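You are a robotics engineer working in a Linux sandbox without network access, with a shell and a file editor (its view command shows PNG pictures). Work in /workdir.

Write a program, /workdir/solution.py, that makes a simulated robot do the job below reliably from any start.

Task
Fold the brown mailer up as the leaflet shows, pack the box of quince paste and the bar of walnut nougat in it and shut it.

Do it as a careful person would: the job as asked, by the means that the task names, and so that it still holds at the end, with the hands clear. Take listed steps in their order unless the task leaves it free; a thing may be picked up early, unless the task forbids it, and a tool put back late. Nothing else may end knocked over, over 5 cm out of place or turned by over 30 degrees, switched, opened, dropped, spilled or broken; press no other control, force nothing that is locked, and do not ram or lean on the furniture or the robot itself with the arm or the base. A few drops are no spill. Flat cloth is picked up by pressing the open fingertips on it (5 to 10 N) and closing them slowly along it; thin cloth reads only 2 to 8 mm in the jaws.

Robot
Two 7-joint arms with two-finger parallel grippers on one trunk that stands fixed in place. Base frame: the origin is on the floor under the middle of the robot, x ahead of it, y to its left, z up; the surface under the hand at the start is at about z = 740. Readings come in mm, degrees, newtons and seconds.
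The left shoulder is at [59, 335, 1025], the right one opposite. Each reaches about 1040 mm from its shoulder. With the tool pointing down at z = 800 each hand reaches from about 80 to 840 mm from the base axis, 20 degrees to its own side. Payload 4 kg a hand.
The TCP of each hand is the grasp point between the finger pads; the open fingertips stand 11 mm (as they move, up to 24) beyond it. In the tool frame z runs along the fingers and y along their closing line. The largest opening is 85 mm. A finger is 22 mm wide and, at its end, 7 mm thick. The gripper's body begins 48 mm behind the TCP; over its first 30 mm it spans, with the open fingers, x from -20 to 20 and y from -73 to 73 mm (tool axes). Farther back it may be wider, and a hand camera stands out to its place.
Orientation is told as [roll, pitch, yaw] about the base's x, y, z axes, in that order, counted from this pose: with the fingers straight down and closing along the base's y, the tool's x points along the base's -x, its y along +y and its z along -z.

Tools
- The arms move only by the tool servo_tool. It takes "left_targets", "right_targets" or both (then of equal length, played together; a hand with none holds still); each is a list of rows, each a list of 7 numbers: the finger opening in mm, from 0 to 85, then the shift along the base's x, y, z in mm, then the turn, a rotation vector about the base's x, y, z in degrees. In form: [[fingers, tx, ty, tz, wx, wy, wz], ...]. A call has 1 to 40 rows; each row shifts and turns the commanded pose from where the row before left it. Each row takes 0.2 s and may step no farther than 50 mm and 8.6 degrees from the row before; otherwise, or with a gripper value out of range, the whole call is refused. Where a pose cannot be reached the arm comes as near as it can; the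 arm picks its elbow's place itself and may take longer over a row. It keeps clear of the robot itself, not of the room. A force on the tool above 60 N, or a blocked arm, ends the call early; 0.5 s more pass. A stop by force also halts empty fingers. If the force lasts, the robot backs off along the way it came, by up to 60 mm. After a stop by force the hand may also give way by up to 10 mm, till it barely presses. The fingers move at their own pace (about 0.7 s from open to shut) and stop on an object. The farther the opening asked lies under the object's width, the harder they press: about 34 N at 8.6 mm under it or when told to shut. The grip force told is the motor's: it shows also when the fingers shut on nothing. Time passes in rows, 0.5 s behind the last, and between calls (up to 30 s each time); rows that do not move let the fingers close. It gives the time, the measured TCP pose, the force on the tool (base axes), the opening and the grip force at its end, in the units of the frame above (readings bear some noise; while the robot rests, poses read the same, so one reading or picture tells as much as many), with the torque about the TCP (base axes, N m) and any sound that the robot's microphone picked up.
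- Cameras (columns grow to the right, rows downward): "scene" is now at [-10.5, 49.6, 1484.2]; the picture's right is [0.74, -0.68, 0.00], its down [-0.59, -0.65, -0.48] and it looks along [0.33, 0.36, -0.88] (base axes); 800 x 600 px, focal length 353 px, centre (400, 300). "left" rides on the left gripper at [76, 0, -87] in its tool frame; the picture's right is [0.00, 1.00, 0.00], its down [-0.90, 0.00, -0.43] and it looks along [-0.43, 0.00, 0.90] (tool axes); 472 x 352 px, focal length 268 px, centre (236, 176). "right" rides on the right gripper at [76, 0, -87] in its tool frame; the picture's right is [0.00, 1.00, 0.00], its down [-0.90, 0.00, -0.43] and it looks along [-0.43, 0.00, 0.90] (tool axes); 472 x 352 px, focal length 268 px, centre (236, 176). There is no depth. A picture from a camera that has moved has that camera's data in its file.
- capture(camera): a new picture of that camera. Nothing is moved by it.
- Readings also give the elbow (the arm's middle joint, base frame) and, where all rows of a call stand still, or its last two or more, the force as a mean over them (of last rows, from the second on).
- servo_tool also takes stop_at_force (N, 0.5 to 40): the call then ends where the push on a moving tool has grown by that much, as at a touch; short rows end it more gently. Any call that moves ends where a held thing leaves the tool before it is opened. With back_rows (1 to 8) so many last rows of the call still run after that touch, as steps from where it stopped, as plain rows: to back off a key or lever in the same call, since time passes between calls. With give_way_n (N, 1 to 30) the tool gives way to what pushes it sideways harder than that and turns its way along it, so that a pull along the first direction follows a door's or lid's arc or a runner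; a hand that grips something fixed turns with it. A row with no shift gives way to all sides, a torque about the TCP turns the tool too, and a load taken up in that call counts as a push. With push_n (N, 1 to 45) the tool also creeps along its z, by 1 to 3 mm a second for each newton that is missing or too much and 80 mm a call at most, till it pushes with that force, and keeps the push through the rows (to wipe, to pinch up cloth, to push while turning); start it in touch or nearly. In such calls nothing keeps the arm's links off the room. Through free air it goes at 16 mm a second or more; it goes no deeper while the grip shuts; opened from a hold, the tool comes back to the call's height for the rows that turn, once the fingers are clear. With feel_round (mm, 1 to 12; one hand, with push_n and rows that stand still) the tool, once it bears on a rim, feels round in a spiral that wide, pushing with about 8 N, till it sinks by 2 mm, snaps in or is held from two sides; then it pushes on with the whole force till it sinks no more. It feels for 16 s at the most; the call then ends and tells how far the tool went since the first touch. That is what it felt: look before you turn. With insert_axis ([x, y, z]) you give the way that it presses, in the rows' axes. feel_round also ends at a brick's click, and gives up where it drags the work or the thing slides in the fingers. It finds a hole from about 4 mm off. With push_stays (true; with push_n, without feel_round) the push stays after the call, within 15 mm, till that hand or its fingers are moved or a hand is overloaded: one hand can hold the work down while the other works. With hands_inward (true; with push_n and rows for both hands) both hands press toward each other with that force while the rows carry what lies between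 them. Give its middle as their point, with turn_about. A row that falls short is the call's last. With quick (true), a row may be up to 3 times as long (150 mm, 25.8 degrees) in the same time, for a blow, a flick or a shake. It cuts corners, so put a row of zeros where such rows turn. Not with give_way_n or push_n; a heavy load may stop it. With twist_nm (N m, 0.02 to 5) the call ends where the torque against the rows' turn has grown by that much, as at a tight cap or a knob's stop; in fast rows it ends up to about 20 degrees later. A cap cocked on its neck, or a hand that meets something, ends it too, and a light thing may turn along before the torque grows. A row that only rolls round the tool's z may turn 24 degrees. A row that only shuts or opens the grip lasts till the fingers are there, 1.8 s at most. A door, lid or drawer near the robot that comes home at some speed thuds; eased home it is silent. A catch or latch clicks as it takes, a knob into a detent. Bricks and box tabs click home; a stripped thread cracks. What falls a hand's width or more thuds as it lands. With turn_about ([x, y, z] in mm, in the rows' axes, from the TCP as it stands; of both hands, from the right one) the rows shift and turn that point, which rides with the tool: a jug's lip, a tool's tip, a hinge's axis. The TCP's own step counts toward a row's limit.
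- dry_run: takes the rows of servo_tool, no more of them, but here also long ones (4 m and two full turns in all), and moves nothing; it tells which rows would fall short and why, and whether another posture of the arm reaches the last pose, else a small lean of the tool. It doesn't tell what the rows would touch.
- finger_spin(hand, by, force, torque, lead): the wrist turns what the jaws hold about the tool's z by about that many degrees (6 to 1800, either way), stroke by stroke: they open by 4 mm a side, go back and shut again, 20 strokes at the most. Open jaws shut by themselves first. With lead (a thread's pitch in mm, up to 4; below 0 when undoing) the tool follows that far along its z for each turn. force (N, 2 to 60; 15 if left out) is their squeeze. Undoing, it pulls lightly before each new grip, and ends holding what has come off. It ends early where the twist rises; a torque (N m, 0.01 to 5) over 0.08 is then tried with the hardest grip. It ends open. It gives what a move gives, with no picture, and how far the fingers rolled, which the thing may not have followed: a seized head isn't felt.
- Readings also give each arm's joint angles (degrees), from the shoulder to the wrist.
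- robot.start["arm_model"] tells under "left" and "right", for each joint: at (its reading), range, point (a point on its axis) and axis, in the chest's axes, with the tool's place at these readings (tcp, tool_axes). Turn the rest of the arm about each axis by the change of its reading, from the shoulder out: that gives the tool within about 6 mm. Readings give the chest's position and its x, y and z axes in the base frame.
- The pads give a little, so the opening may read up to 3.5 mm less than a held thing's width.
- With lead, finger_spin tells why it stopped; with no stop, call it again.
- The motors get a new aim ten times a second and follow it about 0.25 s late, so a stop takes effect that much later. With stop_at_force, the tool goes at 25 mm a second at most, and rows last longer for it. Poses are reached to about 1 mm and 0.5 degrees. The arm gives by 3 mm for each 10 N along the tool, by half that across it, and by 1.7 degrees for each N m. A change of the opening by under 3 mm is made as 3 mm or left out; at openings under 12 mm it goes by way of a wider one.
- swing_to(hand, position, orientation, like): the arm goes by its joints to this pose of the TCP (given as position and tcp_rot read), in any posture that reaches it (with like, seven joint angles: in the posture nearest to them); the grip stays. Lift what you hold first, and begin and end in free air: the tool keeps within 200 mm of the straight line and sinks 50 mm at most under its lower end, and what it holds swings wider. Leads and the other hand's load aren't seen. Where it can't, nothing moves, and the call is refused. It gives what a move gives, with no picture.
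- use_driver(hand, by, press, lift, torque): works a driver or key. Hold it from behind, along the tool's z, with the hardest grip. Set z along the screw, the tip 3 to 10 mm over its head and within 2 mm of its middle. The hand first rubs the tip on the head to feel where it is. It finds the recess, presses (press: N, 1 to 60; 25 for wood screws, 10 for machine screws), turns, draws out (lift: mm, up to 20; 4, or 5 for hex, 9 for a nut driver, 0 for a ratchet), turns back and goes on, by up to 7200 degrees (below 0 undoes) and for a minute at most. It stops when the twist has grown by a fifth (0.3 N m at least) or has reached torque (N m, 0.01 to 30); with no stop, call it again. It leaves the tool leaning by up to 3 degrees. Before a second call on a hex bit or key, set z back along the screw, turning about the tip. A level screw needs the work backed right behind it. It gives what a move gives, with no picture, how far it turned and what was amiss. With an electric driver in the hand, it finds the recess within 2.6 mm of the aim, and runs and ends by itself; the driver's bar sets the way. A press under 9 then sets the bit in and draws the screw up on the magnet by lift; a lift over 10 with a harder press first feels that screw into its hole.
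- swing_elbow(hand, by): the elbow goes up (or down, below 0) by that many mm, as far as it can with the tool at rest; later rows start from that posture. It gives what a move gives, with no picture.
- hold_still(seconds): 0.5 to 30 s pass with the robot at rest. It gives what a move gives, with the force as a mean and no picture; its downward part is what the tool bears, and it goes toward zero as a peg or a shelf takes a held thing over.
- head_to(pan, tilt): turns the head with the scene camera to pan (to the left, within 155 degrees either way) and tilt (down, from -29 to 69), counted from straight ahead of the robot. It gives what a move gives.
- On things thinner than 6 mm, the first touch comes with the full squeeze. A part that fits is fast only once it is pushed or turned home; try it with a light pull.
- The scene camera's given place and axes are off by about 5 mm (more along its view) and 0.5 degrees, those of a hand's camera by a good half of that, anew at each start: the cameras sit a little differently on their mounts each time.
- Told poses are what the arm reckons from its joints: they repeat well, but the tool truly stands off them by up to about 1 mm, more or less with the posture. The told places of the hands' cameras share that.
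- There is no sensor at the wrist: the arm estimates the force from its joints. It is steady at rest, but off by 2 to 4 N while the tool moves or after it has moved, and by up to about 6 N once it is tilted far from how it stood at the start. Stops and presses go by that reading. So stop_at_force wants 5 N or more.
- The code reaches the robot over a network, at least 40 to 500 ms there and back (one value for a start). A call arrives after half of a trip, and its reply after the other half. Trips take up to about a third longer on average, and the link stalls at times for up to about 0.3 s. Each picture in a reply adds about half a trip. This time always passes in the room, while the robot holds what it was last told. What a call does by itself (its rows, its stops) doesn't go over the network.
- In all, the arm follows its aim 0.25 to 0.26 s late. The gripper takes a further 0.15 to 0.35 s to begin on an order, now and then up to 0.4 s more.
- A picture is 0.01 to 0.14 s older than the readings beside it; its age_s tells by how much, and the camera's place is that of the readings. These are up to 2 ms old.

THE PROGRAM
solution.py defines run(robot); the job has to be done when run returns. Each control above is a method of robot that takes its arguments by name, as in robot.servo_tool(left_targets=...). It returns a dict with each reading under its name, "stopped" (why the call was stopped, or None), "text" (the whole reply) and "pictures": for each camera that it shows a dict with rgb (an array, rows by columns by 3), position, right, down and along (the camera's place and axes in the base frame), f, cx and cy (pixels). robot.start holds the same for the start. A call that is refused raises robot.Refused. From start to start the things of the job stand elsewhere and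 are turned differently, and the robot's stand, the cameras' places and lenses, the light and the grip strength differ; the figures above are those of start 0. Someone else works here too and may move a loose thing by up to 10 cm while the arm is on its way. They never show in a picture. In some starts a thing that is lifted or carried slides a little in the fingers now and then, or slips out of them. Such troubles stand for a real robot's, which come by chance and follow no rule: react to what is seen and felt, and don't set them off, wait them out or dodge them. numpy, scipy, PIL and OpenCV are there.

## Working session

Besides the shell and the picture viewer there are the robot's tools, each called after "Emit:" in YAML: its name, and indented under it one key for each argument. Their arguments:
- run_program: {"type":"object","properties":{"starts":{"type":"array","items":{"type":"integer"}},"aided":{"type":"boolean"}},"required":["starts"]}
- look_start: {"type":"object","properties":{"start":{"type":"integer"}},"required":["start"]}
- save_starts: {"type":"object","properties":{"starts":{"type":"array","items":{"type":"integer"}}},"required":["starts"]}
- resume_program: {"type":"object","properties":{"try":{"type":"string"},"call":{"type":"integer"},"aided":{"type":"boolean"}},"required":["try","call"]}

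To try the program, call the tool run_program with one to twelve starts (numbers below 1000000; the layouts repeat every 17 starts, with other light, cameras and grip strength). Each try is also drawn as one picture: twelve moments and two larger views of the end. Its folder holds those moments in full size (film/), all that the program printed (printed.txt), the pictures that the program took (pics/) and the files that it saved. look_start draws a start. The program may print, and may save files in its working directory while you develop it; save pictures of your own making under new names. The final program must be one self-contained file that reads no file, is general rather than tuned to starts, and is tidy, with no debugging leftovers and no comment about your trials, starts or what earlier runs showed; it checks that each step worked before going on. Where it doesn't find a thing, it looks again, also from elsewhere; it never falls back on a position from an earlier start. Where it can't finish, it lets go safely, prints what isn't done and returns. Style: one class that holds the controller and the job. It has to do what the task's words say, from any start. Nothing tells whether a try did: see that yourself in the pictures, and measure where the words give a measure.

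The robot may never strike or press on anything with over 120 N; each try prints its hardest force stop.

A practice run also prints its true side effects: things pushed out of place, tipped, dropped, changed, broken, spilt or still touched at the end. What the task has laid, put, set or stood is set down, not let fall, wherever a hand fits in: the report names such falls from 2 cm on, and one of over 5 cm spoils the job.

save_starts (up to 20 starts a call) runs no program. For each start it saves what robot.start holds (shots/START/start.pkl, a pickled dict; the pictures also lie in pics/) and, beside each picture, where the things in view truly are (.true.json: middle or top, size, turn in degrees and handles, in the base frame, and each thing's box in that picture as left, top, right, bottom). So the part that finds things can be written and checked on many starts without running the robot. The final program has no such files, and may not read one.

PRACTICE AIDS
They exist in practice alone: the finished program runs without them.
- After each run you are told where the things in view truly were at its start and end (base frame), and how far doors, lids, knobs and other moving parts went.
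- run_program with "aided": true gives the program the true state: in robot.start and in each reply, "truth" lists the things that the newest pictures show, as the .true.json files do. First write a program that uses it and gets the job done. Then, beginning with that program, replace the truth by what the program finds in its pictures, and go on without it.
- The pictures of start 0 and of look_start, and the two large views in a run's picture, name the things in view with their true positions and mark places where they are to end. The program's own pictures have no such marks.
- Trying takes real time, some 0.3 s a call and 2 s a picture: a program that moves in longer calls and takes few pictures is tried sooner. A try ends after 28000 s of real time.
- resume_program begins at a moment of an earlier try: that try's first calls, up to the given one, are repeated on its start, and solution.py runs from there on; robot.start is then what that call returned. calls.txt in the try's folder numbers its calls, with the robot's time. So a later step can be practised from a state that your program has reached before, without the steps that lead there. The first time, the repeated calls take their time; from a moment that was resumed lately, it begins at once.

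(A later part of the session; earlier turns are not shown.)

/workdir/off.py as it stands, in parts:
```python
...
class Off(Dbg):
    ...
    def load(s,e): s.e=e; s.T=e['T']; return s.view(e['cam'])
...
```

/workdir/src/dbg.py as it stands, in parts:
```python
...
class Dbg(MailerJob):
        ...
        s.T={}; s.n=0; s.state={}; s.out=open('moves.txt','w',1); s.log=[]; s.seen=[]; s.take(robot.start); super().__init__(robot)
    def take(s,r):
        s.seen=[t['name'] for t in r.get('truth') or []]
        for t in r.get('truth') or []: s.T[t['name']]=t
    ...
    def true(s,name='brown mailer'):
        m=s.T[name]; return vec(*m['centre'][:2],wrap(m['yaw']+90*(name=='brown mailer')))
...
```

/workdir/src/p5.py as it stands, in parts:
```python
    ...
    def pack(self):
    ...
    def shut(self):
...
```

```bash
cd /workdir && cat src/p5.py; cat mv.sh last mont.py; ls runs | tail -5
```

```text
    # ------------------------------------------------------------------ packing

    def in_mailer_frame(self, points):
        return (points - on_table(self.place, (0, 0, 0))) @ turn(0, 0, self.place[2])

    def is_packed(self, name):
        """Whether a sweet lies in the box, clear of where the flaps of the lid will go."""
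        x, y, _ = self.in_mailer_frame(block(name, self.things[name])).T
        return x.min() > -49 and x.max() < 60 and abs(y).max() < 80

    def take(self, name):
        """Hovers over a sweet until it is seen to lie still, and grips it."""
        width, opening, yaw, shift = GRASP[name]

        def grasp(grip):
            x, y, heading = self.things[name]
            return self.at((0, 0, 9.5), yaw, gap=width, offset=(shift, 0), grip=grip,
                           place=(x, y, wrap(heading, 180)))

        for clear in (CLEAR, 0, 0, 0):
            hover = raised(grasp(85), 95)
            self.travel(LEFT, hover, clear)
            place = self.find_thing(self.view(LEFT), name)
            if place is None:
                raise RuntimeError('it is no longer there')
            self.things[name] = place
            if np.linalg.norm((grasp(85) - hover)[:2]) < 12:
                break
        self.note(name, None)
        self.move(LEFT, raised(grasp(opening), 70))
        if not self.move(LEFT, grasp(opening), mm=5, stop_at_force=8):
            raise RuntimeError('a finger landed on something')
        self.move(LEFT, *[grasp(width - 2.5)] * 3)
        self.carrying = True
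        self.carry(name, raised(self.aim[LEFT], 30))

    def carry(self, name, *poses):
        """Moves with a sweet, and keeps track of where it would lie if it slipped out."""
        try:
            self.move(LEFT, *poses, mm=20, degrees=6)
        finally:
            self.things[name][:2] = self.aim[LEFT][:2]
            self.carrying = self.reading['left_gripper_force'] > 4
        if not self.carrying:
            raise RuntimeError('it is not in the jaws')

    def set_down(self):
        """Lowers what the left hand carries until it bears on something, and lets go."""
        self.move(LEFT, raised(self.aim[LEFT], TABLE + 2 - self.aim[LEFT][2]), mm=2,
                  stop_at_force=6)
        self.carrying = False
        self.set_jaws(LEFT, self.aim[LEFT][GAP], min(self.aim[LEFT][GAP] + 9, 85))
        self.move(LEFT, raised(self.aim[LEFT], 90), mm=15)

    def put_in(self, name):
        (width, _, _, shift), ((x, y), yaw, lean) = GRASP[name], BERTH[name]

        def held(*point, lean=(0, 0)):
            return self.at(point, yaw, lean, width, (shift, 0), width - 2.5)

        self.take(name)
        if self.in_mailer_frame(self.aim[LEFT][:3])[1] < -150:
            self.carry(name, held(-20, -175, 40), held(-20, -170, 92))
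        else:
            self.carry(name, raised(self.aim[LEFT], 55))
        self.carry(name, held(-10, y, 92, lean=np.minimum(lean, 0)),
                   held(x, y, 85, lean=np.minimum(lean, 0)), held(x, y, 35, lean=lean))
        self.set_down()

    def check_sweet(self, name):
        place = self.find_thing(self.check_mailer({}, ['lid'], (0, 0)), name)
        if place is None:
            self.locate(name)
        else:
            self.things[name] = place
        self.note(name, None)

    def pack(self):
        x, y, _ = self.things[TRAY]
        if np.linalg.norm((x + 60, y) - self.shoulder(LEFT)[:2]) > 640:
            side = np.clip(y, self.place[1] - 260, self.place[1] - 190)
            self.slide_tray(vec(440, side, 0), by_its_end=True)
        for name in (QUINCE, NOUGAT):
            self.locate(name)
            self.until(lambda: self.is_packed(name), lambda: self.put_in(name),
                       lambda: self.check_sweet(name), f'pack the {name}', 6)

    # ------------------------------------------------------------------ shutting

    def roll_wing(self, hand):
        """Takes a wing of the lid in the jaws and rolls it inward."""
        side = SIGN[hand]

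        def holding(angle, gap=CARD, grip=0, back=0, lean=20):
            out = vec(-unit(angle)[1], side * unit(angle)[0])
            point = (LID_HINGE[0] + back, side * 82) + 33 * out
            return self.at((*point, 131), YAW_ACROSS[hand] + side * angle, lean * out, gap,
                           grip=grip)

        self.travel(hand, raised(holding(0, 70, 70, 18), 110), 0)
        self.move(hand, holding(0, 70, 70, 18), mm=25)
        self.move(hand, holding(0, 8, 8), holding(0), holding(0), mm=4, jaw=10)
        if self.gap(hand) < 1.2:
            raise RuntimeError('the wing is not in the jaws')
        self.move(hand, *map(holding, range(15, 91, 15)), holding(117), holding(132, lean=16),
                  mm=8, degrees=6)
        self.move(hand, *map(holding, (110, 90, 72)), mm=12)
        released = holding(72, 40, 40, 8)
        self.move(hand, released, released, raised(released, 120), mm=25)

    def pinch_wing(self, hand):
        """Pinches a half-folded wing flat against the lid, so that it springs back to square."""
        side = SIGN[hand]

        def around(angle, behind, out=0, higher=0, grip=None):
            across, depth = chain((34, 1.5), (angle, -90))
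            gap = depth + 1.5 + behind
            x, z = on_lid(-10, 66, 90, depth)
            return self.tilted((x, side * (82 + across + out), z + higher), YAW_ACROSS[hand], -10,
                               side * 70, gap, (0, side * gap / 2), grip)

        self.travel(hand, around(66, 12, 70, 70), 0)
        self.move(hand, around(66, 12, 20))
        self.move(hand, around(66, 12), around(85, 12), around(102, 10), around(120, 6),
                  around(140, 2), around(155, 0), mm=4, jaw=4)
        self.move(hand, *[around(172, 0, grip=0)] * 3, mm=4, jaw=4)
        self.move(hand, around(150, 4), around(120, 10), around(95, 12), around(80, 12),
                  mm=8, jaw=6)
        self.move(hand, around(80, 12, 70, 50), mm=15)

    def fold_wing(self, hand):
        self.travel(LEFT, self.at((-20, 200, CLEAR), -270))
        self.hold_wall(OTHER[hand], -36, 12)
        if self.bends[f'{hand} lid wing'] < 40:
            self.roll_wing(hand)
        self.pinch_wing(hand)
        self.let_go_of_wall(OTHER[hand])

    def check_wing(self, hand):
        self.park_right()
        self.check_mailer({f'{hand} lid wing': (0, 20, 45, 66, 80, 94)}, ['lid', 'tuck flap'],
                          (20, 0), -90 if hand == LEFT else -270, 290)

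    def fold_tuck_flap(self):
        def holding(angle, gap=CARD, grip=0, down=24, shift=(0, 0, 0)):
            x, z = on_lid(-angle / 7, LID_LENGTH, angle, down, 1.5)
            return self.tilted(vec(x, -15, z) + shift, -90, angle * 6 / 7, -35, gap, (0, gap / 2),
                               grip)

        self.hold_wall(LEFT, -36, 12)
        self.travel(RIGHT, holding(0, 70, 70, shift=(50, -100, 60)), 0)
        self.move(RIGHT, holding(0, 70, 70, shift=(50, -40, 50)),
                  holding(0, 70, 70, shift=(50, 0, 0)), mm=25)
        self.move(RIGHT, holding(0, 8, 8), holding(0), holding(0), mm=5, jaw=10)
        if self.gap(RIGHT) < 1.2:
            raise RuntimeError('the flap is not in the jaws')
        self.move(RIGHT, *map(holding, (*range(10, 101, 10), 80, 70, 60, 50)), mm=12, degrees=6)
        self.move(RIGHT, *[holding(50, 30, 30, shift=(8, 0, 10))] * 2,
                  holding(50, 30, 30, 90, (8, -50, 10)), mm=12)
        self.let_go_of_wall(LEFT)

    def check_tuck_flap(self):
        self.park_right()
        self.check_mailer({'tuck flap': (-8, 10, 30, 50)}, ['lid'], (60, 0), -270, 300)

    def shut_lid(self):
        """A finger on the tuck flap steers it behind the front wall; then the lid is pressed."""
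        def on_rim(z, out=0):
            return self.at((-5, -91.5 - out, z), -90, (0, -76), 0, (-11, 0))

        def on_flap(lid, flap, tilt, gap, out=0, higher=0):
            x, z = on_lid(lid, LID_LENGTH, flap, 34, 1.5 + out)
            finger = 7 if lid + flap - tilt < 90 else 0
            return self.tilted((x, 0, z + higher), -270, tilt, 15, gap, (0, gap / 2 + finger))

        def on_top(x, z, tilt):
            return self.tilted((x, 0, z), -270, tilt, 15, 60, (0, -30))

        self.travel(RIGHT, on_rim(130, 70), 0)
        self.move(RIGHT, on_rim(80, 10), on_rim(76), mm=25)
        self.move(RIGHT, on_rim(56), mm=3, stop_at_force=25)
        self.travel(LEFT, on_flap(-8, 45, 0, 60, 10, 60))
        self.move(LEFT, on_flap(-8, 45, 0, 60, 10), mm=25)
        way = [on_flap(*stage) for stage in (
            (-5, 54, 0, 60), (15, 63, 0, 60), (28, 73, 0, 60), (38, 85, 5, 60), (46, 102, 10, 55),
            (50, 118, 15, 50), (58, 119, 18, 48), (64, 115, 20, 48), (70, 108, 22, 48))]
        way += [on_top(-8, 93, 22), on_top(-12, 84, 18), on_top(-12, 74, 12)]
        for q in way:
            if not self.move(LEFT, q, mm=5, jaw=4, degrees=4, stop_at_force=15):
                raise RuntimeError('a flap caught on a wall')
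        self.move(LEFT, on_top(-12, 63, 10), mm=3, stop_at_force=15)
        self.rise(LEFT, 170)

    def check_lid(self):
        self.park_right()
        self.check_mailer({'lid': (-10, 15, 30, 45, 60, 75, 91), 'tuck flap': (51, 70, 89)}, [],
                          (0, 0), -180, 280)

    def shut(self):
        bends = self.bends
        for hand in (LEFT, RIGHT):
            self.until(lambda: bends[f'{hand} lid wing'] > 82, lambda: self.fold_wing(hand),
                       lambda: self.check_wing(hand), f'fold the {hand} wing')
        self.until(lambda: bends['tuck flap'] > 35, self.fold_tuck_flap, self.check_tuck_flap,
                   'fold the tuck flap')
        self.until(lambda: bends['lid'] > 80 and bends['tuck flap'] > 75, self.shut_lid,
                   self.check_lid, 'shut the lid')

#!/bin/bash
# mv.sh RUN FROM TO
awk -F'[][]' -v a=$2 -v b=$3 '$2>=a && $2<=b' $(ls -d /workdir/runs/$1*/ | tail -1)moves.txt | cut -c1-${4:-190}
#!/bin/bash
cat $(ls -d runs/* | tail -1)/printed.txt
"""mont.py RUNGLOB [slice] [cols]: montage of logged pictures"""
import sys,glob,pickle,numpy as np
from PIL import Image,ImageDraw
g=sys.argv[1]
if g=='l': g=sorted(glob.glob('runs/*/'))[-1][5:8]
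L=[]
for d in sorted(glob.glob(f'runs/{g}*/log.pkl')): L+=[(d.split('/')[1],e) for e in eval("pickle.load(open(d,'rb'))["+(sys.argv[2] if len(sys.argv)>2 else ':')+"]")]
w,h=472,352; cols=min(int(sys.argv[3]) if len(sys.argv)>3 else 4,len(L)); W=Image.new('RGB',(w*cols,h*((len(L)+cols-1)//cols)))
for i,(d,e) in enumerate(L):
    im=Image.fromarray(np.asarray(e['pic']['rgb'],np.uint8)).resize((w,h)).point(lambda v:int(255*(v/255)**0.7)); ImageDraw.Draw(im).text((4,4),f"{d} {e['n']}",fill=(0,255,255))
    W.paste(im,((i%cols)*w,(i//cols)*h))
W.save('pics/a.png'); print(len(L))
078_start45
079_start45
080_start45
081_start45
082_start45
```

```bash
cd /workdir && sed -i 's/s\.take(/s.absorb(/g; s/def take(s,r)/def absorb(s,r)/; s/c\.take(/c.absorb(/' src/dbg.py && grep -n "absorb\|take" src/dbg.py | cut -c1-120; python -c "
import pickle
print(list(pickle.load(open('runs/082_start45/state.pkl','rb')).keys()))"; ./mv.sh 082 240 272; ls runs/082_start45; cat steps.py | wc
```

```text
10:        s.T={}; s.n=0; s.state={}; s.out=open('moves.txt','w',1); s.log=[]; s.seen=[]; s.absorb(robot.start); super()
11:    def absorb(s,r):
15:        r=super().call(control,**kw); s.n+=1; s.absorb(r)
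59:        vars(c).update(pickle.loads(zlib.decompress(base64.b64decode(STATE)))); c.absorb(robot.start)
[13, 20, 28, 36, 53, 79, 115, 136, 157, 211, 256, 259, 271]
[240] latch_side_wall:1000 l(27.8,95.6,19.5) F(-2,0,23) g9.2/13 | d(-0,1,0) B87 lbe90 lfe90 lO90 rT93 lT62 rI88 lI118
[241] latch_side_wall:1000 l(27.8,95.5,17.6) F(-1,0,29) g9.6/14 | d(-0,1,0) B87 lbe90 lfe90 lO90 rT93 lT81 rI88 lI100 heard: click, click
[242] latch_side_wall:1004 l(26.9,93.9,15.4) F(2,-1,28) g12.8/0 | d(-0,1,0) lbe90 lfe90 lO90 rT93 lT90 rI88 lI90
[243] latch_side_wall:1008 l(28.2,105.1,31.2) F(2,1,-2) g29.6/0 | d(-0,1,0) lbe90 lfe90 lO90 rT93 lT89 rI88 lI91
[244] latch_side_wall:1009 l(28.2,105.8,129.4) F(0,-3,0) g29.6/0 | d(-0,1,0) rT93 lT89 rI88 lI91 L-18
[245] let_go_of_wall:1029 r(2.1,-88.8,29.1) F(-2,-3,16) g9.6/39 | d(-0,1,0) rT93 lT89 rI87 lI91 L-18
[246] let_go_of_wall:1030 r(-1.4,-91.6,17.4) F(-1,-3,-1) g26.4/0 | d(-0,0,0) lT89 rI88 lI91 L-18
[247] let_go_of_wall:1031 r(-0.9,-91.4,150.6) F(-1,-2,-3) g26.4/0 | d(-0,0,0) lbe90 lfe90 lO90 lT89 rI88 lI91 L-18
[248] park_right:334 r(-1.1,-91.4,150.3) F(-1,-2,-1) g26.4/0 | d(-0,0,0) lbe90 lfe90 lO90 lT89 rI88 lI91 L-18
[249] park_right:335 r(-1.3,-240.5,149.3) F(-0,-2,1) g26.4/0 | d(-0,0,0) lbe90 lfe90 lO90 lT89 lI91 L-18
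[250] park_right:336 r(-0.9,-241.0,310.9) F(-2,-1,-0) g26.4/0 | d(-0,0,0) lbe90 lfe90 lO90 lT89 lI91 L-18
[251] swing r(-166.1,-721.0,309.6) F(0,-2,-1) g26.4/0 | d(-0,0,0) lbe90 lfe90 lO90 lT89 lI91 L-18(-104,10,-85,100,10,79,127)
[252] park_right:336 r(-166.5,-721.1,310.9) F(0,-2,-1) g0.0/29 | d(-0,0,0) lbe90 lfe90 lO90 lT89 lI91 L-18
[253] look:566 l(28.5,105.3,300.8) F(1,-3,-2) g29.6/0 | d(-0,0,0) L-18
[254] swing l(9.8,-24.4,287.4) F(2,-0,-1) g29.6/0 | d(-0,0,0) rI88 L-18(-23,36,-70,78,34,88,47)
[255] look:566 l(10.5,-26.0,298.9) F(2,-1,-1) g85.2/0 | d(-0,0,0) rI88 L-18
[256] check | d(-1.4,0.6,0.1) L-18 T1 SEEN L-20 T3
[256] ---- pack
[257] swing l(225.8,-204.2,283.6) F(1,-1,-2) g85.2/0 | d(-1,1,0) rI88(15,56,-44,28,38,87,-34)
[258] look:566 l(225.7,-203.3,265.7) F(1,-1,-3) g85.2/0 | d(-1,1,0) rI88
[259] ---- slide the tray
[260] swing l(154.4,-279.0,121.3) F(-2,-1,-0) g85.2/0 | d(-1,1,0) rI88(24,70,-44,27,41,90,47)
[261] slide:697 l(154.5,-278.6,30.7) F(2,-1,1) g26.0/0 | d(-1,1,0) rI88
[262] slide:698 l(154.0,-278.2,5.3) F(-1,-1,-1) g26.0/0 | d(-1,1,0) rI88
[263] slide:700 l(154.2,-278.2,5.2) F(0,-1,-1) g4.0/36 | d(-1,1,0) rI88
[264] slide:706 l(-176.4,-280.7,5.4) F(0,1,-2) g4.0/35 | d(-1,1,0) rI88
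[265] slide:708 l(-176.5,-280.9,5.8) F(-0,-0,-2) g26.0/0 | d(-1,1,0) rI88
[266] look:566 l(-176.3,-280.6,269.5) F(-1,1,-1) g26.0/0 | d(-1,1,0) rI88
[267] swing l(-39.4,-233.7,256.2) F(-1,-0,-2) g26.0/0 | d(-1,1,0) rI88(9,41,-60,71,34,86,-64)
[268] look:566 l(-39.1,-234.5,270.8) F(0,0,-1) g84.8/0 | d(-1,1,0) rI88
[270] look:566 l(-40.7,-233.6,270.0) F(0,-0,1) g84.8/0 | d(-1,1,0) rI88
[271] ---- pack the box of quince paste
calls.txt
film
film.png
log.pkl
moves.txt
pics
printed.txt
solution.py
state.pkl
    242     641   14352
```

```bash
cd /workdir && cat > ex/m4.py <<'E'
def job(c):
    c.pack(); c.shut()
E
./mk m4 082 271
```

```text
(no output)
```

Emit:
resume_program:
  try: "082_start45"
  call: 271
  aided: true

```text
start 45: the program ran to its end; ended at 919 s after 7 calls; force stops 0; side effects: gift tray was pushed out of place; picture: runs/083_start45/film.png
truly, at the start (base frame, mm): brown mailer middle [404.0, 635.0, 741.0], turned -120.0 degrees; box of quince paste middle [386.0, 152.0, 753.0], turned 49.0 degrees; brown mailer inside top [408.0, 633.0, 743.0], turned -120.0 degrees; bar of walnut nougat middle [457.0, 253.0, 753.0], turned 60.0 degrees; brown mailer back wall middle [481.0, 590.0, 741.0], turned to -0.0 degrees (shut 90.0, open 0.0); walnut sweets tray middle [425.0, 208.0, 746.0], turned -35.0 degrees; brown mailer lid middle [557.0, 545.0, 741.0], turned to -0.0 degrees (shut 90.0, open 0.0); brown mailer right back ear middle [422.0, 491.0, 741.0], turned to 0.0 degrees (shut 90.0, open 0.0); brown mailer left back ear middle [538.0, 690.0, 741.0], turned to 0.0 degrees (shut 90.0, open 0.0); brown mailer right outer wall middle [341.0, 526.0, 741.0], turned to -0.0 degrees (shut 90.0, open 0.0); brown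 mailer right lid wing middle [503.0, 454.0, 741.0], turned to 0.0 degrees (shut 90.0, open 0.0); brown mailer left outer wall middle [468.0, 743.0, 741.0], turned to -0.0 degrees (shut 90.0, open 0.0); brown mailer left lid wing middle [610.0, 637.0, 741.0], turned to 0.0 degrees (shut 90.0, open 0.0); brown mailer front wall middle [328.0, 679.0, 741.0], turned to 0.0 degrees (shut 90.0, open 0.0); brown mailer right wall top middle [322.0, 495.0, 741.0], turned to 0.0 degrees (shut 90.0, open 0.0); brown mailer left wall top middle [486.0, 774.0, 741.0], turned to 0.0 degrees (shut 90.0, open 0.0)
truly, at the end (base frame, mm): brown mailer middle [497.0, 318.0, 742.0], turned -90.0 degrees; box of quince paste middle [370.0, 9.0, 753.0], turned -6.0 degrees; brown mailer inside top [501.0, 318.0, 743.0], turned -90.0 degrees; bar of walnut nougat middle [494.0, 8.0, 753.0], turned 5.0 degrees; brown mailer left lid wing middle [633.0, 423.0, 830.0], turned to -1.4 degrees (shut 90.0, open 0.0); brown mailer left inner wall middle [499.0, 515.0, 742.0], turned to 0.1 degrees (shut 90.0, open 0.0); brown mailer left front ear middle [462.0, 411.0, 776.0], turned to 83.7 degrees (shut 90.0, open 0.0); brown mailer left wall top middle [499.0, 480.0, 741.0], turned to -0.0 degrees (shut 90.0, open 0.0); brown mailer left back ear middle [551.0, 413.0, 781.0], turned to 78.0 degrees (shut 90.0, open 0.0); brown mailer left outer wall middle [498.0, 444.0, 742.0], turned to -0.0 degrees (shut 90.0, open 0.0); brown mailer lid middle [632.0, 317.0, 830.0], turned to -18.3 degrees (shut 90.0, open 0.0); brown mailer front wall middle [436.0, 318.0, 773.0], turned to 81.9 degrees (shut 90.0, open 0.0); brown mailer tuck flap middle [697.0, 316.0, 883.0], turned to 1.1 degrees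 (shut 90.0, open 0.0)
truly, parts that move: brown mailer back wall turns from 90 (shut) to 0 (open) degrees: -0 at the start, -0 to 143.5 on the way, 57 at the end; brown mailer lid turns from 90 (shut) to 0 (open) degrees: -0 at the start, -53.3 to 45.1 on the way, -18.3 at the end; brown mailer right back ear turns from 90 (shut) to 0 (open) degrees: 0 at the start, -17.2 to 152.4 on the way, 78.3 at the end; brown mailer left back ear turns from 90 (shut) to 0 (open) degrees: 0 at the start, -17.2 to 148.6 on the way, 78 at the end; brown mailer right outer wall turns from 90 (shut) to 0 (open) degrees: -0 at the start, -0 to 93 on the way, 11.5 at the end; brown mailer right lid wing turns from 90 (shut) to 0 (open) degrees: 0 at the start, -3.3 to 0 on the way, -1.4 at the end; brown mailer left outer wall turns from 90 (shut) to 0 (open) degrees: -0 at the start, -0.1 to 0.7 on the way, -0 at the end; brown mailer left lid wing turns from 90 (shut) to 0 (open) degrees: 0 at the start, -1.5 to 5.6 on the way, -1.4 at the end
GAVE UP the box of quince paste was not found
```

View /workdir/runs/083_start45/film.png

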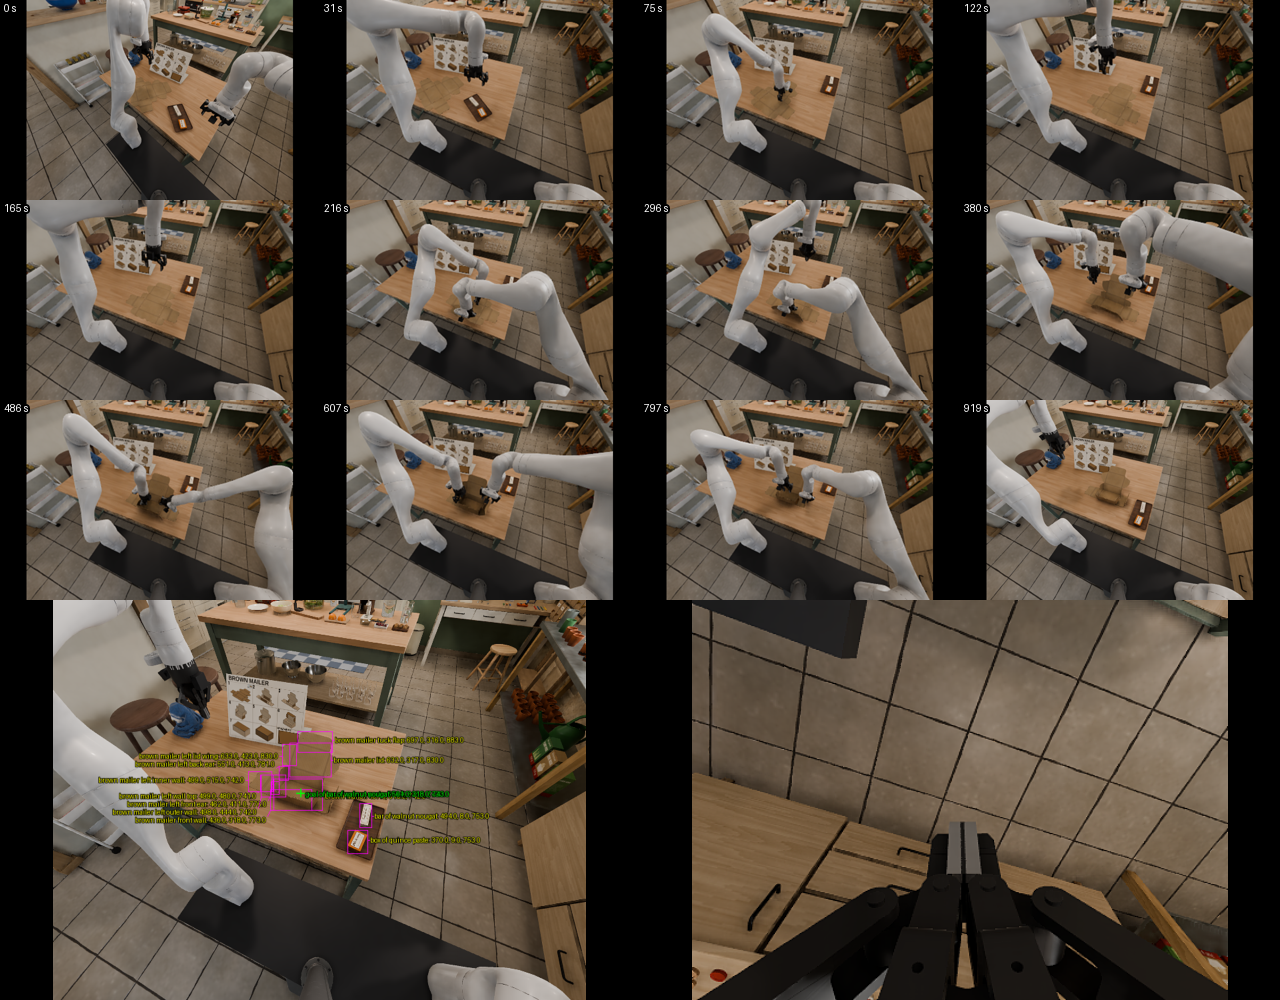

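```bash
cd /workdir && ./mv.sh 082 157 212 200; head -5 runs/082_start45/calls.txt; head -5 runs/083_start45/calls.txt; wc -l runs/083_start45/calls.txt
```

```text
[157] check | d(0.9,2.3,0.2) B62 F72 rbe78 rfe84 L-20 SEEN rbe78 rfe77 F74 B62 L-19
[157] ---- lock the right wall
[158] swing l(-4.8,50.0,312.5) F(-1,-2,-0) g85.2/0 | d(1,2,0) rfe84 lfe84(-55,28,-88,95,28,84,-124)
[159] pin:779 l(-5.2,49.3,15.0) F(2,-3,1) g0.0/29 | d(1,2,0) rfe84 lfe84
[160] pin:780 l(-4.8,49.9,5.1) F(-1,-2,1) g0.0/28 | d(1,2,0) rfe84 lfe84
[161] pin:782 l(-4.4,49.6,2.1) F(-8,0,42) g0.0/29 | d(1,2,0) rfe84 lfe84
[162] swing r(-0.6,-240.2,308.8) F(-1,-2,1) g0.0/32 | d(0,3,0) rfe84 lfe84(29,27,-28,69,12,87,123)
[163] fold_side_wall:1036 r(1.0,-239.6,121.9) F(0,-1,0) g0.0/31 | d(0,3,0) rfe84 lfe84
[164] lift_edge:798 r(0.4,-237.4,11.6) F(-1,-1,1) g0.0/31 | d(0,3,0) rfe84 lfe84
[165] lift_edge:800 r(1.1,-237.2,-0.1) F(-3,-1,3) g0.0/31 | d(0,3,0) rfe84 lfe84
[166] lift_edge:804 r(1.6,-223.2,-0.0) F(-2,-13,8) g0.0/31 | d(0,3,0) rfe84 lfe84
[167] lift_edge:804 r(1.6,-222.9,-0.1) F(-4,-19,10) g0.0/32 | d(0,3,0) rfe84 lfe84
[167] edge | d(0,3,0) rfe84 lfe84(-0.1,129.7,11.2)
[168] lift_edge:809 r(1.7,-199.8,48.7) F(-0,-11,9) g0.0/32 | d(0,3,0) rfe84 lfe84 rT7 rI43
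[169] crease_side_wall:948 r(0.6,-234.4,4.6) F(-0,-2,1) g0.0/31 | d(0,3,0) rfe84 lfe84 rI18
[170] crease_side_wall:949 r(0.6,-166.4,82.3) F(-0,-2,-0) g0.0/31 | d(0,3,0) rfe84 lfe84 rO31 rT11 rI38
[171] crease_side_wall:951 r(0.4,-78.1,102.4) F(-0,-0,2) g40.0/0 | d(0,3,0) rbe86 rfe87 lfe84 rO82 rT9 rI35
[172] crease_side_wall:953 r(0.5,-56.1,76.7) F(-1,0,4) g48.0/1 | d(0,3,0) rbe96 rfe100 lfe84 rO93 rT15 rI68
[173] crease_side_wall:955 r(0.1,-62.7,64.0) F(-0,-1,3) g38.4/0 | d(0,3,0) rbe93 rfe94 lfe84 rO91 rT13 rI98
[174] crease_side_wall:957 r(0.2,-77.4,168.9) F(-1,-1,2) g60.4/0 | d(0,3,0) rfe84 lfe84 rO49 rI51
[175] hold_ears:965 l(-1.1,99.7,115.7) F(-1,-2,1) g85.2/0 | d(0,3,0) rfe84 lfe84 rO49 rI51
[176] hold_ears:966 l(-0.6,99.4,62.6) F(0,-2,7) g78.8/2 | d(0,3,0) B72 F83 lfe85 rI51
[177] hold_ears:968 l(-1.2,100.0,50.3) F(-3,-1,12) g88.0/0 | d(0,3,0) B81 F91 lfe83 rI51
[178] hold_ears:968 l(-1.1,99.3,46.4) F(-1,-1,5) g74.4/2 | d(2,2,0) B86 F92 lfe84 rI51
[179] hold_ears:968 l(-0.7,99.1,43.8) F(0,-0,5) g60.0/0 | d(3,2,-1) B90 F91 lfe83 rI51
[181] hold_ears:968 l(0.8,99.3,53.6) F(0,0,4) g44.0/0 | d(3,2,-1) B78 F81 lfe83 rI51
[181] hold_ears:968 l(0.8,99.3,53.6) F(0,0,4) g44.0/0 | d(3,2,-1) B78 F81 lfe83 rI51
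[182] hold_ears:968 l(1.1,99.5,50.2) F(-1,0,6) g31.2/0 | d(3,2,-1) B82 F87 lfe83 rI51
[183] hold_ears:968 l(-0.1,99.2,45.9) F(-2,-0,8) g20.0/0 | d(3,2,-1) B88 F92 lfe83 rI51
[184] hold_ears:969 l(-0.0,99.3,44.5) F(-6,-0,21) g22.0/3 | d(3,2,-1) B89 F92 lfe83 rI51
[185] latch_side_wall:990 r(27.9,-130.7,37.3) F(-1,-2,-1) g56.4/0 | d(4,2,-1) F92 rbe86 rfe88 lfe83 rO56 rT4 rI68
[186] latch_side_wall:991 r(27.6,-94.2,53.7) F(-1,-1,0) g56.4/0 | d(4,2,-1) B89 rbe89 rfe90 lfe82 rO89 rT6 rI82
[188] latch_side_wall:992 r(28.9,-93.7,54.3) F(-1,-0,3) g34.0/1 | d(4,2,-1) B90 rbe90 rfe90 lfe82 rO90 rT8 rI114
[188] latch_side_wall:992 r(28.9,-93.7,54.3) F(-1,-0,3) g34.0/1 | d(4,2,-1) B90 rbe90 rfe90 lfe82 rO90 rT8 rI114
[189] latch_side_wall:993 r(28.2,-93.9,33.7) F(-2,-2,2) g31.2/0 | d(4,2,-1) B90 rbe90 rfe90 lfe82 rO90 rT11 rI140
[190] latch_side_wall:994 r(28.3,-91.7,27.2) F(-3,-2,10) g17.2/8 | d(4,2,-1) B90 rbe90 rfe90 lfe82 rO90 rT39 rI129
[192] latch_side_wall:996 l(-0.7,99.0,170.3) F(-2,-1,-1) g18.8/0 | d(3,1,-1) B90 F91 rbe90 rfe90 lfe82 rO90 rT46 rI125
[192] latch_side_wall:996 l(-0.7,99.0,170.3) F(-2,-1,-1) g18.8/0 | d(3,1,-1) B90 F91 rbe90 rfe90 lfe82 rO90 rT46 rI125
[193] latch_side_wall:998 r(28.4,-92.3,22.0) F(-1,-2,6) g9.6/6 | d(2,2,0) B90 F91 rbe90 rfe90 lfe82 rO90 rT58 rI121
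[194] latch_side_wall:1000 r(28.0,-92.6,19.5) F(-0,-1,10) g9.2/5 | d(2,2,0) B90 F91 rbe90 rfe90 lfe82 rO90 rT60 rI119
[195] latch_side_wall:1000 r(27.9,-92.4,19.2) F(-1,-2,17) g9.2/5 | d(2,2,0) B90 F91 rbe90 rfe90 lfe82 rO90 rT61 rI119
[196] latch_side_wall:1000 r(27.8,-92.6,18.1) F(-1,-3,23) g9.6/6 | d(2,2,0) B83 F91 rbe90 rfe90 rO90 rT68 rI112
[197] latch_side_wall:1000 r(27.6,-92.5,17.5) F(-2,-4,31) g9.6/6 | d(2,2,0) B82 F91 rbe90 rfe90 rO90 rT69 rI111
[198] latch_side_wall:1000 r(27.2,-92.5,16.9) F(-0,-2,36) g9.6/6 | d(1,2,0) B82 F91 rbe90 rfe90 rO90 rT70 rI110
[199] latch_side_wall:1000 r(27.0,-92.8,15.8) F(-2,-3,43) g9.6/7 | d(1,2,0) B83 F91 rbe90 rfe90 lfe82 rO90 rT78 rI102
[200] latch_side_wall:1004 r(26.5,-92.9,13.7) F(-0,0,40) g13.2/0 | d(1,2,1) B88 F91 rbe90 rfe90 rO90 rT94 rI87 heard: click, click
[201] latch_side_wall:1008 r(28.3,-105.0,30.6) F(-0,-1,-1) g30.0/0 | d(0,-0,1) B88 F91 rbe90 rfe90 rO90 rT93 rI86
[202] latch_side_wall:1009 r(28.0,-104.8,130.6) F(-0,-4,0) g30.0/0 | d(0,-0,1) B88 F91 rbe90 rfe90 rO90 rT93 rI86
[203] park_right:334 r(27.9,-104.7,129.6) F(-1,-4,-0) g30.0/0 | d(0,-0,1) B88 F91 rbe90 rfe90 rO90 rT93 rI86
[204] park_right:335 r(33.4,-254.4,129.4) F(-1,-2,-1) g30.0/0 | d(0,-0,1) rbe90 rfe90 lfe82 rO90 rT93 rI86
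[205] park_right:336 r(32.9,-254.3,310.7) F(-1,-2,-1) g30.0/0 | d(0,-0,1) B88 F91 lfe82 rT93
[206] swing r(-56.9,-736.7,309.5) F(-1,-2,-0) g30.0/0 | d(0,-0,1) B88 F91 lfe82 rT93(-105,10,-86,100,10,79,127)
[207] park_right:336 r(-57.9,-737.0,310.1) F(-1,-2,-0) g0.0/31 | d(0,-0,1) B88 F91 lfe82 rT93
[208] look:566 l(-0.1,99.3,300.1) F(1,-3,0) g18.8/0 | d(0,-0,1) B88 lfe82 rT93 L-18
[209] swing l(10.1,-24.7,286.2) F(-1,-2,0) g18.8/0 | d(0,-0,1) B88 rT93 rI86 L-18(-37,32,-85,93,32,85,42)
[210] look:566 l(9.6,-25.0,300.3) F(-1,-3,-0) g85.2/0 | d(0,-0,1) B88 rT93 rI86 L-18
[211] check | d(-1.4,1.1,0.3) L-18 T1 SEEN L-23 T4
[211] ---- lock the left wall
[212] fold_side_wall:1038 l(0.2,300.5,269.9) F(0,-1,-1) g0.0/31 | d(-1,1,0) B88 lfe82 L-18
1 0.9 s servo_tool
2 8.8 s swing_to
3 10.7 s servo_tool
4 11.8 s servo_tool
5 17.2 s swing_to
1 0.9 s servo_tool
2 8.8 s swing_to
3 10.7 s servo_tool
4 11.8 s servo_tool
5 17.2 s swing_to
278 runs/083_start45/calls.txt
```

```bash
cd /workdir && ls shots | tr '\n' ' '; python - <<'E'
import json,glob
for n in range(17):
    T={}
    for f in glob.glob(f'shots/{n}/pics/*.true.json'):
        d=json.load(open(f))
        for t in (d if isinstance(d,list) else d.get('things',d)):
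            T[t['name']]=t
    s=f'{n:2d} '
    for k,t in T.items():
        if k.startswith('brown mailer '): continue
        s+=f"| {k[:12]} {t.get('centre',t.get('top'))[:2]} {t.get('yaw')} "
    print(s)
E
```

```text
0 1 10 11 12 13 14 15 16 2 3 4 5 6 7 8 9  0 | brown mailer [446.0, 617.0] -103.0 | box of quinc [530.0, 228.0] 169.0 | bar of walnu [407.0, 239.0] 180.0 
 1 | brown mailer [425.0, 613.0] -60.0 | box of quinc [432.0, 239.0] -55.0 | bar of walnu [512.0, 144.0] -44.0 | walnut sweet [476.0, 187.0] -139.0 
 2 | brown mailer [419.0, 646.0] -129.0 | box of quinc [476.0, 291.0] -85.0 | bar of walnu [499.0, 169.0] -74.0 
 3 | brown mailer [519.0, 579.0] -136.0 | box of quinc [590.0, 233.0] -72.0 | bar of walnu [641.0, 120.0] -61.0 
 4 | brown mailer [404.0, 585.0] -81.0 | box of quinc [480.0, 243.0] -135.0 | bar of walnu [402.0, 147.0] -124.0 | walnut sweet [437.0, 190.0] 141.0 
 5 | brown mailer [368.0, 281.0] -101.0 | box of quinc [404.0, -133.0] -89.0 | bar of walnu [418.0, -256.0] -78.0 | walnut sweet [412.0, -201.0] -173.0 
 6 | brown mailer [498.0, 579.0] -61.0 | box of quinc [417.0, 257.0] -15.0 | bar of walnu [540.0, 239.0] -4.0 | walnut sweet [485.0, 247.0] -99.0 
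 7 | brown mailer [412.0, 690.0] -69.0 | box of quinc [399.0, 272.0] -27.0 | bar of walnu [515.0, 228.0] -16.0 | walnut sweet [462.0, 248.0] -111.0 
 8 | brown mailer [438.0, 686.0] -93.0 | box of quinc [569.0, 423.0] -93.0 | bar of walnu [576.0, 299.0] -82.0 | walnut sweet [573.0, 355.0] -177.0 
 9 | brown mailer [444.0, 616.0] -106.0 | box of quinc [507.0, 265.0] 169.0 | bar of walnu [383.0, 275.0] -180.0 
10 | brown mailer [439.0, 613.0] -85.0 | box of quinc [382.0, 183.0] 46.0 | bar of walnu [458.0, 281.0] 57.0 | walnut sweet [424.0, 237.0] -38.0 
11 | brown mailer [404.0, 635.0] -120.0 | box of quinc [386.0, 152.0] 49.0 | bar of walnu [457.0, 253.0] 60.0 
12 | brown mailer [456.0, 630.0] -111.0 | box of quinc [409.0, 326.0] -108.0 | bar of walnu [384.0, 205.0] -97.0 | walnut sweet [396.0, 260.0] 168.0 
13 | brown mailer [523.0, 585.0] -138.0 | box of quinc [536.0, 168.0] 133.0 | bar of walnu [443.0, 250.0] 144.0 
14 | brown mailer [428.0, 606.0] -109.0 | box of quinc [485.0, 150.0] 71.0 | bar of walnu [513.0, 271.0] 82.0 
15 | brown mailer [444.0, 643.0] -89.0 | box of quinc [530.0, 296.0] -148.0 | bar of walnu [432.0, 220.0] -137.0 | walnut sweet [476.0, 254.0] 128.0 
16 | brown mailer [501.0, 658.0] -62.0 | box of quinc [529.0, 243.0] -85.0 | bar of walnu [552.0, 121.0] -74.0 
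```

```bash
cd /workdir && sed -n 150,242p steps.py
```

```text
    c.mv(h,[G(0,0,8,8),G(0,0),G(0,0)],mm=5,jaw=10); c.show('grip',h[0])
    for T in range(20,top+1,20): c.mv(h,[G(-t/7,t) for t in (T-10,T)],mm=12,deg=6); c.show(f'T{T}',h[0]+'j'*(T>60))
    c.mv(h,[G(-t/7,t) for t in range(top-20,45,-10)],mm=12,deg=6); c.show('back',h[0])
    c.mv(h,[G(-7,50,30,30,r=24,dx=8,dz=10)]*2+[G(-7,50,30,30,r=90,dx=8,dz=10,dy=50)],mm=12); c.show('off',h[0])
def squeeze(c,W0=66,u=82,w=30,to=52):
    def S(h,W,lam,out=0,dz=0):
        x,z=lidpt(lam,u,90,w*cs(W)[1])
        return c.tilted((x,SY[h]*(83.5+w*cs(W)[0]+out),z+dz),{L:-270,R:-90}[h],lam-20,SY[h]*45,0,(11,0))
    def both(ws,**k): c.go(**{h:[S(h,*w) for w in ws] for h in(L,R)},**k)
    both([(W0,-10,60,60),(W0,-10,14)]); c.show('beside')
    both([(W0,-10),(85,-10),(102,-10)],mm=4); c.show('squeezed')
    for lam in(10,30,40,to):
        both([(102,l) for l in(lam-15,lam-10,lam-5,lam) if lam<40 or l==lam],mm=6); c.show(f'lam{lam}')
    both([(88,to)],mm=4); c.show('eased')
    both([(88,to,25),(88,to,90,70)],mm=15); c.cap(); c.show('off')
def shut(c,h=L,Y=0,yaw=-90,side=0,l0=50):
    sg=1 if yaw==-90 else -1
    def A(lam,u,tilt,g,up=0):
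        x,z=lidpt(lam,u,out=1.5+up)
        return c.tilted((x,Y,z),yaw,tilt,side,g,(0,sg*g/2))
    def Vs(lam,T,a=30,b=36):
        d=lidpt(lam,109.7,T,b,1.5)-lidpt(lam,109.7-a,out=1.5)
        return A(lam,109.7-a,np.degrees(np.arctan2(-d[1],-d[0])),min(85,np.hypot(*d)))
    q=Vs(l0,45); c.mv(h,[up(q,90),up(q,15)],mm=25); c.show('over',h[0])
    for lam,T in((l0,45),(l0,60),(l0,75),(l0,95),(l0,114),(58,114),(64,110),(70,105)):
        c.mv(h,Vs(lam,T),mm=4,jaw=4,deg=4,stop_at_force=20); c.show(f'V{lam},{T}',h[0])
    c.mv(h,A(72,82,15,70),mm=4,jaw=8,deg=4,stop_at_force=20); c.show('opened',h[0])
    for lam in(80,88,92,96):
        c.mv(h,A(lam,82,0,70),mm=4,stop_at_force=20); c.show(f'lam{lam}',h[0])
    c.mv(h,up(c.q[h],120),mm=10); c.show('off',h[0])
def pinch(c,W0=66,u=66,w=34,lam=-10,side=70):
    def S(h,W,back=10,out=0,dz=0,grip=None):
        d=w*cs(W)[1]-1.5*cs(W)[0]; g=d+1.5+back
        x,z=lidpt(lam,u,90,d)
        return c.tilted((x,SY[h]*(83.5+w*cs(W)[0]+out),z+dz),{L:-270,R:-90}[h],lam,SY[h]*side,g,(0,SY[h]*g/2),grip)
    def both(ws,**k): c.go(**{h:[S(h,*w) for w in ws] for h in(L,R)},**k)
    both([(W0,12,70,50),(W0,12,20)]); c.show('beside')
    both([(W0,12),(85,12),(102,10),(120,6)],mm=4,jaw=4); c.show('120')
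    both([(140,2),(155,0)],mm=4,jaw=4); c.show('155')
    both([(172,0,0,0,0)]*3,mm=4,jaw=4); c.show('closed')
    both([(150,4),(120,10),(95,12),(80,12)],mm=8,jaw=6); c.show('eased')
    both([(80,12,70,50)],mm=15); c.cap(); c.show('off')
def stop(c,x=-58.5,dz=0): return c.at((x,0,42+dz),0,(-32,0),70,(-11,0))
def shut(c,h=L,Y=20,yaw=-90,side=15):
    sg=1 if yaw==-90 else -1
    def A(lam,u,tilt,g,up=0):
        x,z=lidpt(lam,u,out=1.5+up)
        return c.tilted((x,Y,z),yaw,tilt,side,g,(0,sg*g/2))
    def Vs(lam,T,a=30,b=36):
        d=lidpt(lam,109.7,T,b,1.5)-lidpt(lam,109.7-a,out=1.5)
        return A(lam,109.7-a,np.degrees(np.arctan2(-d[1],-d[0])),min(85,np.hypot(*d)))
    q=A(-18,96,-8,85); c.mv(h,[up(q,90),q],mm=25); c.show('behind',h[0])
    for lam,u,t in((0,93,-8),(15,90,-10),(25,88,-14),(35,85,-20)):
        c.mv(h,A(lam,u,t,85),mm=6); c.show(f'lam{lam}',h[0])
    c.go(right=stop(c,-64,-10),left=A(46,82,-25,85),mm=6); c.show('lam46',h[0])
    c.mv(R,stop(c,-130)); c.mv(R,c.at((-100,-200,200),0))
    c.cap(); print('calls',c.n-1)
    c.mv(h,A(48,80,-25,62),jaw=8); c.show('over',h[0])
    for lam,T in((48,45),(48,60),(48,75),(48,95),(50,112),(58,112),(64,110),(70,105)):
        c.mv(h,Vs(lam,T),mm=4,jaw=4,deg=4,stop_at_force=20); c.show(f'V{lam},{T}',h[0])
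    c.mv(h,A(72,82,15,70),mm=4,jaw=8,deg=4,stop_at_force=20); c.show('opened',h[0])
    for lam in(80,88,92,96):
        c.mv(h,A(lam,82,0,70),mm=4,stop_at_force=20); c.show(f'lam{lam}',h[0])
    c.mv(h,up(c.q[h],120),mm=10); c.show('off',h[0])
SIDE={L:-270,R:-90}
def rim(c,h,X=-5,f=20):
    """a nearly level hand presses the top of a side wall"""
    P=lambda z,out=0:c.at((X,SY[h]*(91.5+out),z),SIDE[h],(0,SY[h]*76),0,(-11,0))
    c.mv(h,[P(130,70),P(80,10),P(76)],mm=25)
    c.mv(h,P(56),mm=3,stop_at_force=f); c.show('rim',h[0]+'j')
def sweep(c,h,u=66,w=36,lam=-5,side=70):
    def S(W,back=10,out=0,dz=0,grip=None):
        d=w*cs(W)[1]-1.5*cs(W)[0]-7*max(0,cs(W)[0])**.3; g=max(d+1.5+back,20*(W<120))
        x,z=lidpt(lam,u,90,d)
        return c.tilted((x,SY[h]*(83.5+w*cs(W)[0]+out),z+dz),SIDE[h],lam,SY[h]*side,g,(0,SY[h]*g/2),grip)
    c.mv(h,[S(-40,12,70,80),S(-40,12,70),S(-40,12,8)]); c.show('behind',h[0])
    for W in(30,60,90): c.mv(h,[S(W-30,14),S(W-15,14),S(W,14)],mm=6,jaw=6); c.show(f'W{W}',h[0])
    c.mv(h,[S(105,14),S(120,8)],mm=4,jaw=4); c.show('120',h[0])
    c.mv(h,[S(140,3),S(155,0)],mm=4,jaw=4); c.show('155',h[0])
    c.mv(h,[S(172,0,0,0,0)]*3,mm=4,jaw=4); c.show('closed',h[0])
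    c.mv(h,[S(150,4),S(120,12),S(95,14),S(80,14),S(80,14,70,50)],mm=10,jaw=6); c.show('off',h[0])
def shut(c,h,side=15,b=34):
    sy=SY[h]
    def A(lam,T,tilt,g,out=0,dz=0):
        x,z=lidpt(lam,109.7,T,b,1.5+out)
        return c.tilted((x,0,z+dz),SIDE[h],tilt,sy*side,g,(0,sy*(g/2+7*(lam+T-tilt<90))))
    c.mv(h,[A(-8,45,0,60,10,60),A(-8,45,0,60,10)],mm=25); c.show('over',h[0])
    for w in((-5,54,0,60),(15,63,0,60),(28,73,0,60),(38,85,5,60),(46,100,10,55),(50,115,15,50),(58,115,18,48),(64,112,20,48),(70,108,22,48)):
        c.mv(h,A(*w),mm=5,jaw=4,deg=4,stop_at_force=15); c.show(f'V{w[:2]}',h[0])
    def D(x,z,tilt,g): return c.tilted((x,0,z),SIDE[h],tilt,sy*side,g,(0,-sy*g/2))
    for w in((-8,93,22,60),(-12,84,18,60),(-12,74,12,60),(-12,64,10,60)):
        c.mv(h,D(*w),mm=3,jaw=4,stop_at_force=15); c.show(f'D{w[:2]}',h[0])
    c.mv(h,up(c.q[h],100),mm=8); c.show('off',h[0])
```

```bash
cd /workdir && ./mv.sh 082 96 157 170 | grep -v "swing\|look:\|park_right"
```

```text
[96] fold_back_wall:869 l(236.9,110.2,200.1) F(1,-0,1) g63.2/0 | d(0,0,-1) B6 rfe-26 lfe-26
[97] fold_back_wall:870 l(224.4,109.9,5.5) F(1,-1,1) g70.8/0 | d(0,0,-1) B4 rfe-26 lfe-26 L17
[98] fold_back_wall:871 l(100.2,110.1,114.5) F(3,-1,-1) g70.8/1 | d(0,0,-1) B48 rfe-26 lfe-26 L42 lW5
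[99] fold_back_wall:873 l(98.1,110.1,114.4) F(1,-0,-1) g10.4/1 | d(0,0,-1) B52 rfe-26 lfe-26 L38 lW6
[100] fold_back_wall:874 l(98.8,109.9,114.6) F(2,-2,-1) g2.8/34 | d(0,0,-1) B52 rfe-26 lfe-26 L38
[101] fold_back_wall:877 l(60.3,110.6,136.0) F(5,-2,-10) g3.2/34 | d(0,1,-1) B83 rfe-26 lfe-26 L5
[102] fold_back_wall:879 l(60.2,110.9,129.0) F(5,0,-7) g3.2/33 | d(1,1,-1) B87 rfe-26 lfe-26 L4
[103] fold_back_wall:879 l(60.6,111.2,128.6) F(4,2,2) g3.2/34 | d(1,1,-1) B87 rfe-26 lfe-26 L4
[104] fold_back_wall:879 l(63.1,111.2,128.3) F(3,2,11) g3.2/34 | d(1,1,-1) B85 rfe-26 lfe-26 L7
[105] fold_back_wall:883 l(6.6,111.7,102.9) F(9,1,29) g3.2/34 | d(1,1,-1) B143 rbe-16 lbe-16 rfe-26 lfe-26 L-52
[106] fold_back_wall:885 l(78.2,110.9,127.4) F(-2,-1,-4) g2.8/34 | d(2,1,-1) B83 rbe-6 lbe-6 rfe-26 lfe-26
[107] fold_back_wall:887 l(78.5,110.9,127.0) F(0,-1,1) g20.0/0 | d(2,1,-1) B85 rbe-6 lbe-6 rfe-26 lfe-26 L-11
[108] fold_back_wall:888 l(78.1,180.8,136.7) F(1,-3,2) g20.0/0 | d(2,1,-1) B69 rbe-6 lbe-6 rfe-26 lfe-26 L-15
[115] check | d(1.2,-0.0,-0.3) B69 F82 L-15 T1 SEEN B68 L-14 F83 T-0
[115] ---- fold the left ears
[117] fold_ears:916 l(0.3,219.8,160.6) F(-0,-2,-2) g0.0/32 | d(1,-0,-0) lbe-6 rfe-26 lfe-26
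[119] pin:779 r(-14.5,-9.5,17.5) F(-1,-2,1) g0.0/31 | d(1,-0,-0) rbe-6 lbe-6 rfe-26 lfe-26
[120] pin:780 r(-15.3,-10.1,6.8) F(-2,-1,0) g0.0/31 | d(1,-0,-0) rbe-6 lbe-6 rfe-26 lfe-26
[121] pin:782 r(-12.9,-6.2,3.7) F(-9,-12,35) g0.0/28 | d(2,2,-0) rbe-6 lbe-6 rfe-26 lfe-26
[122] fold_ear:908 l(106.4,117.8,17.6) F(1,3,-1) g0.0/32 | d(2,-2,-1) B72 rbe-6 lbe-6 rfe-26 lfe-26
[123] fold_ear:909 l(39.0,57.8,26.7) F(2,-0,0) g0.0/31 | d(2,-2,-1) B64 rbe-6 lbe149 rfe-26 lfe-26
[124] fold_ear:910 l(48.5,155.0,100.3) F(1,-2,-1) g0.0/32 | d(2,-2,-1) B63 rbe-6 lbe77 rfe-26 lfe-26
[125] fold_ear:908 l(-104.4,114.4,21.0) F(-0,-2,1) g0.0/32 | d(2,-2,-1) B63 rbe-6 lbe77 rfe-26 lfe-26
[126] fold_ear:909 l(-35.8,59.0,23.3) F(1,-4,2) g0.0/32 | d(2,-2,-1) B63 F77 rbe-6 lbe77 rfe-26 lfe162
[127] fold_ear:910 l(-45.3,155.7,99.3) F(0,-3,-1) g0.0/31 | d(2,-2,-1) B63 F77 rbe-6 lbe77 rfe-26 lfe84
[136] check | d(0.3,-1.1,-0.3) B63 F77 lbe77 lfe84 L-16 SEEN lbe76 lfe78 F78 B64 L-16
[136] ---- fold the right ears
[138] pin:779 l(-5.3,50.3,14.3) F(1,-2,0) g0.0/28 | d(0,-1,-0) rbe-6 rfe-26 lfe84
[139] pin:780 l(-5.1,50.2,4.3) F(2,-2,0) g0.0/28 | d(0,-1,-0) rbe-6 rfe-26 lfe84
[140] pin:782 l(-4.8,50.5,2.1) F(-5,0,40) g0.0/30 | d(0,-1,-0) rbe-6 rfe-26 lfe84
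[142] fold_ears:920 r(0.6,-219.9,160.2) F(0,1,-1) g0.0/31 | d(-0,-1,-0) rfe-26 lfe84
[143] fold_ear:908 r(110.7,-118.1,16.9) F(3,-8,1) g0.0/31 | d(2,-0,2) B70 rbe-6 lfe84 rW-3
[144] fold_ear:909 r(39.6,-58.1,25.3) F(-1,-0,-0) g0.0/31 | d(3,-0,2) rbe152 rfe-26 lfe84 L-20
[145] fold_ear:910 r(48.2,-154.1,99.6) F(-1,-0,-1) g0.0/31 | d(3,-0,2) rbe78 lfe84
[146] fold_ear:908 r(-105.7,-113.3,20.4) F(0,1,-1) g0.0/31 | d(3,-0,2) rbe78 rfe-26 lfe84
[147] fold_ear:909 r(-35.6,-57.6,22.7) F(0,0,1) g0.0/31 | d(3,-0,2) F73 rbe78 rfe161 lfe84
[148] fold_ear:910 r(-44.6,-153.8,98.4) F(-1,1,-2) g0.0/31 | d(3,-0,2) F72 rbe78 rfe84 lfe84
[157] check | d(0.9,2.3,0.2) B62 F72 rbe78 rfe84 L-20 SEEN rbe78 rfe77 F74 B62 L-19
[157] ---- lock the right wall
```

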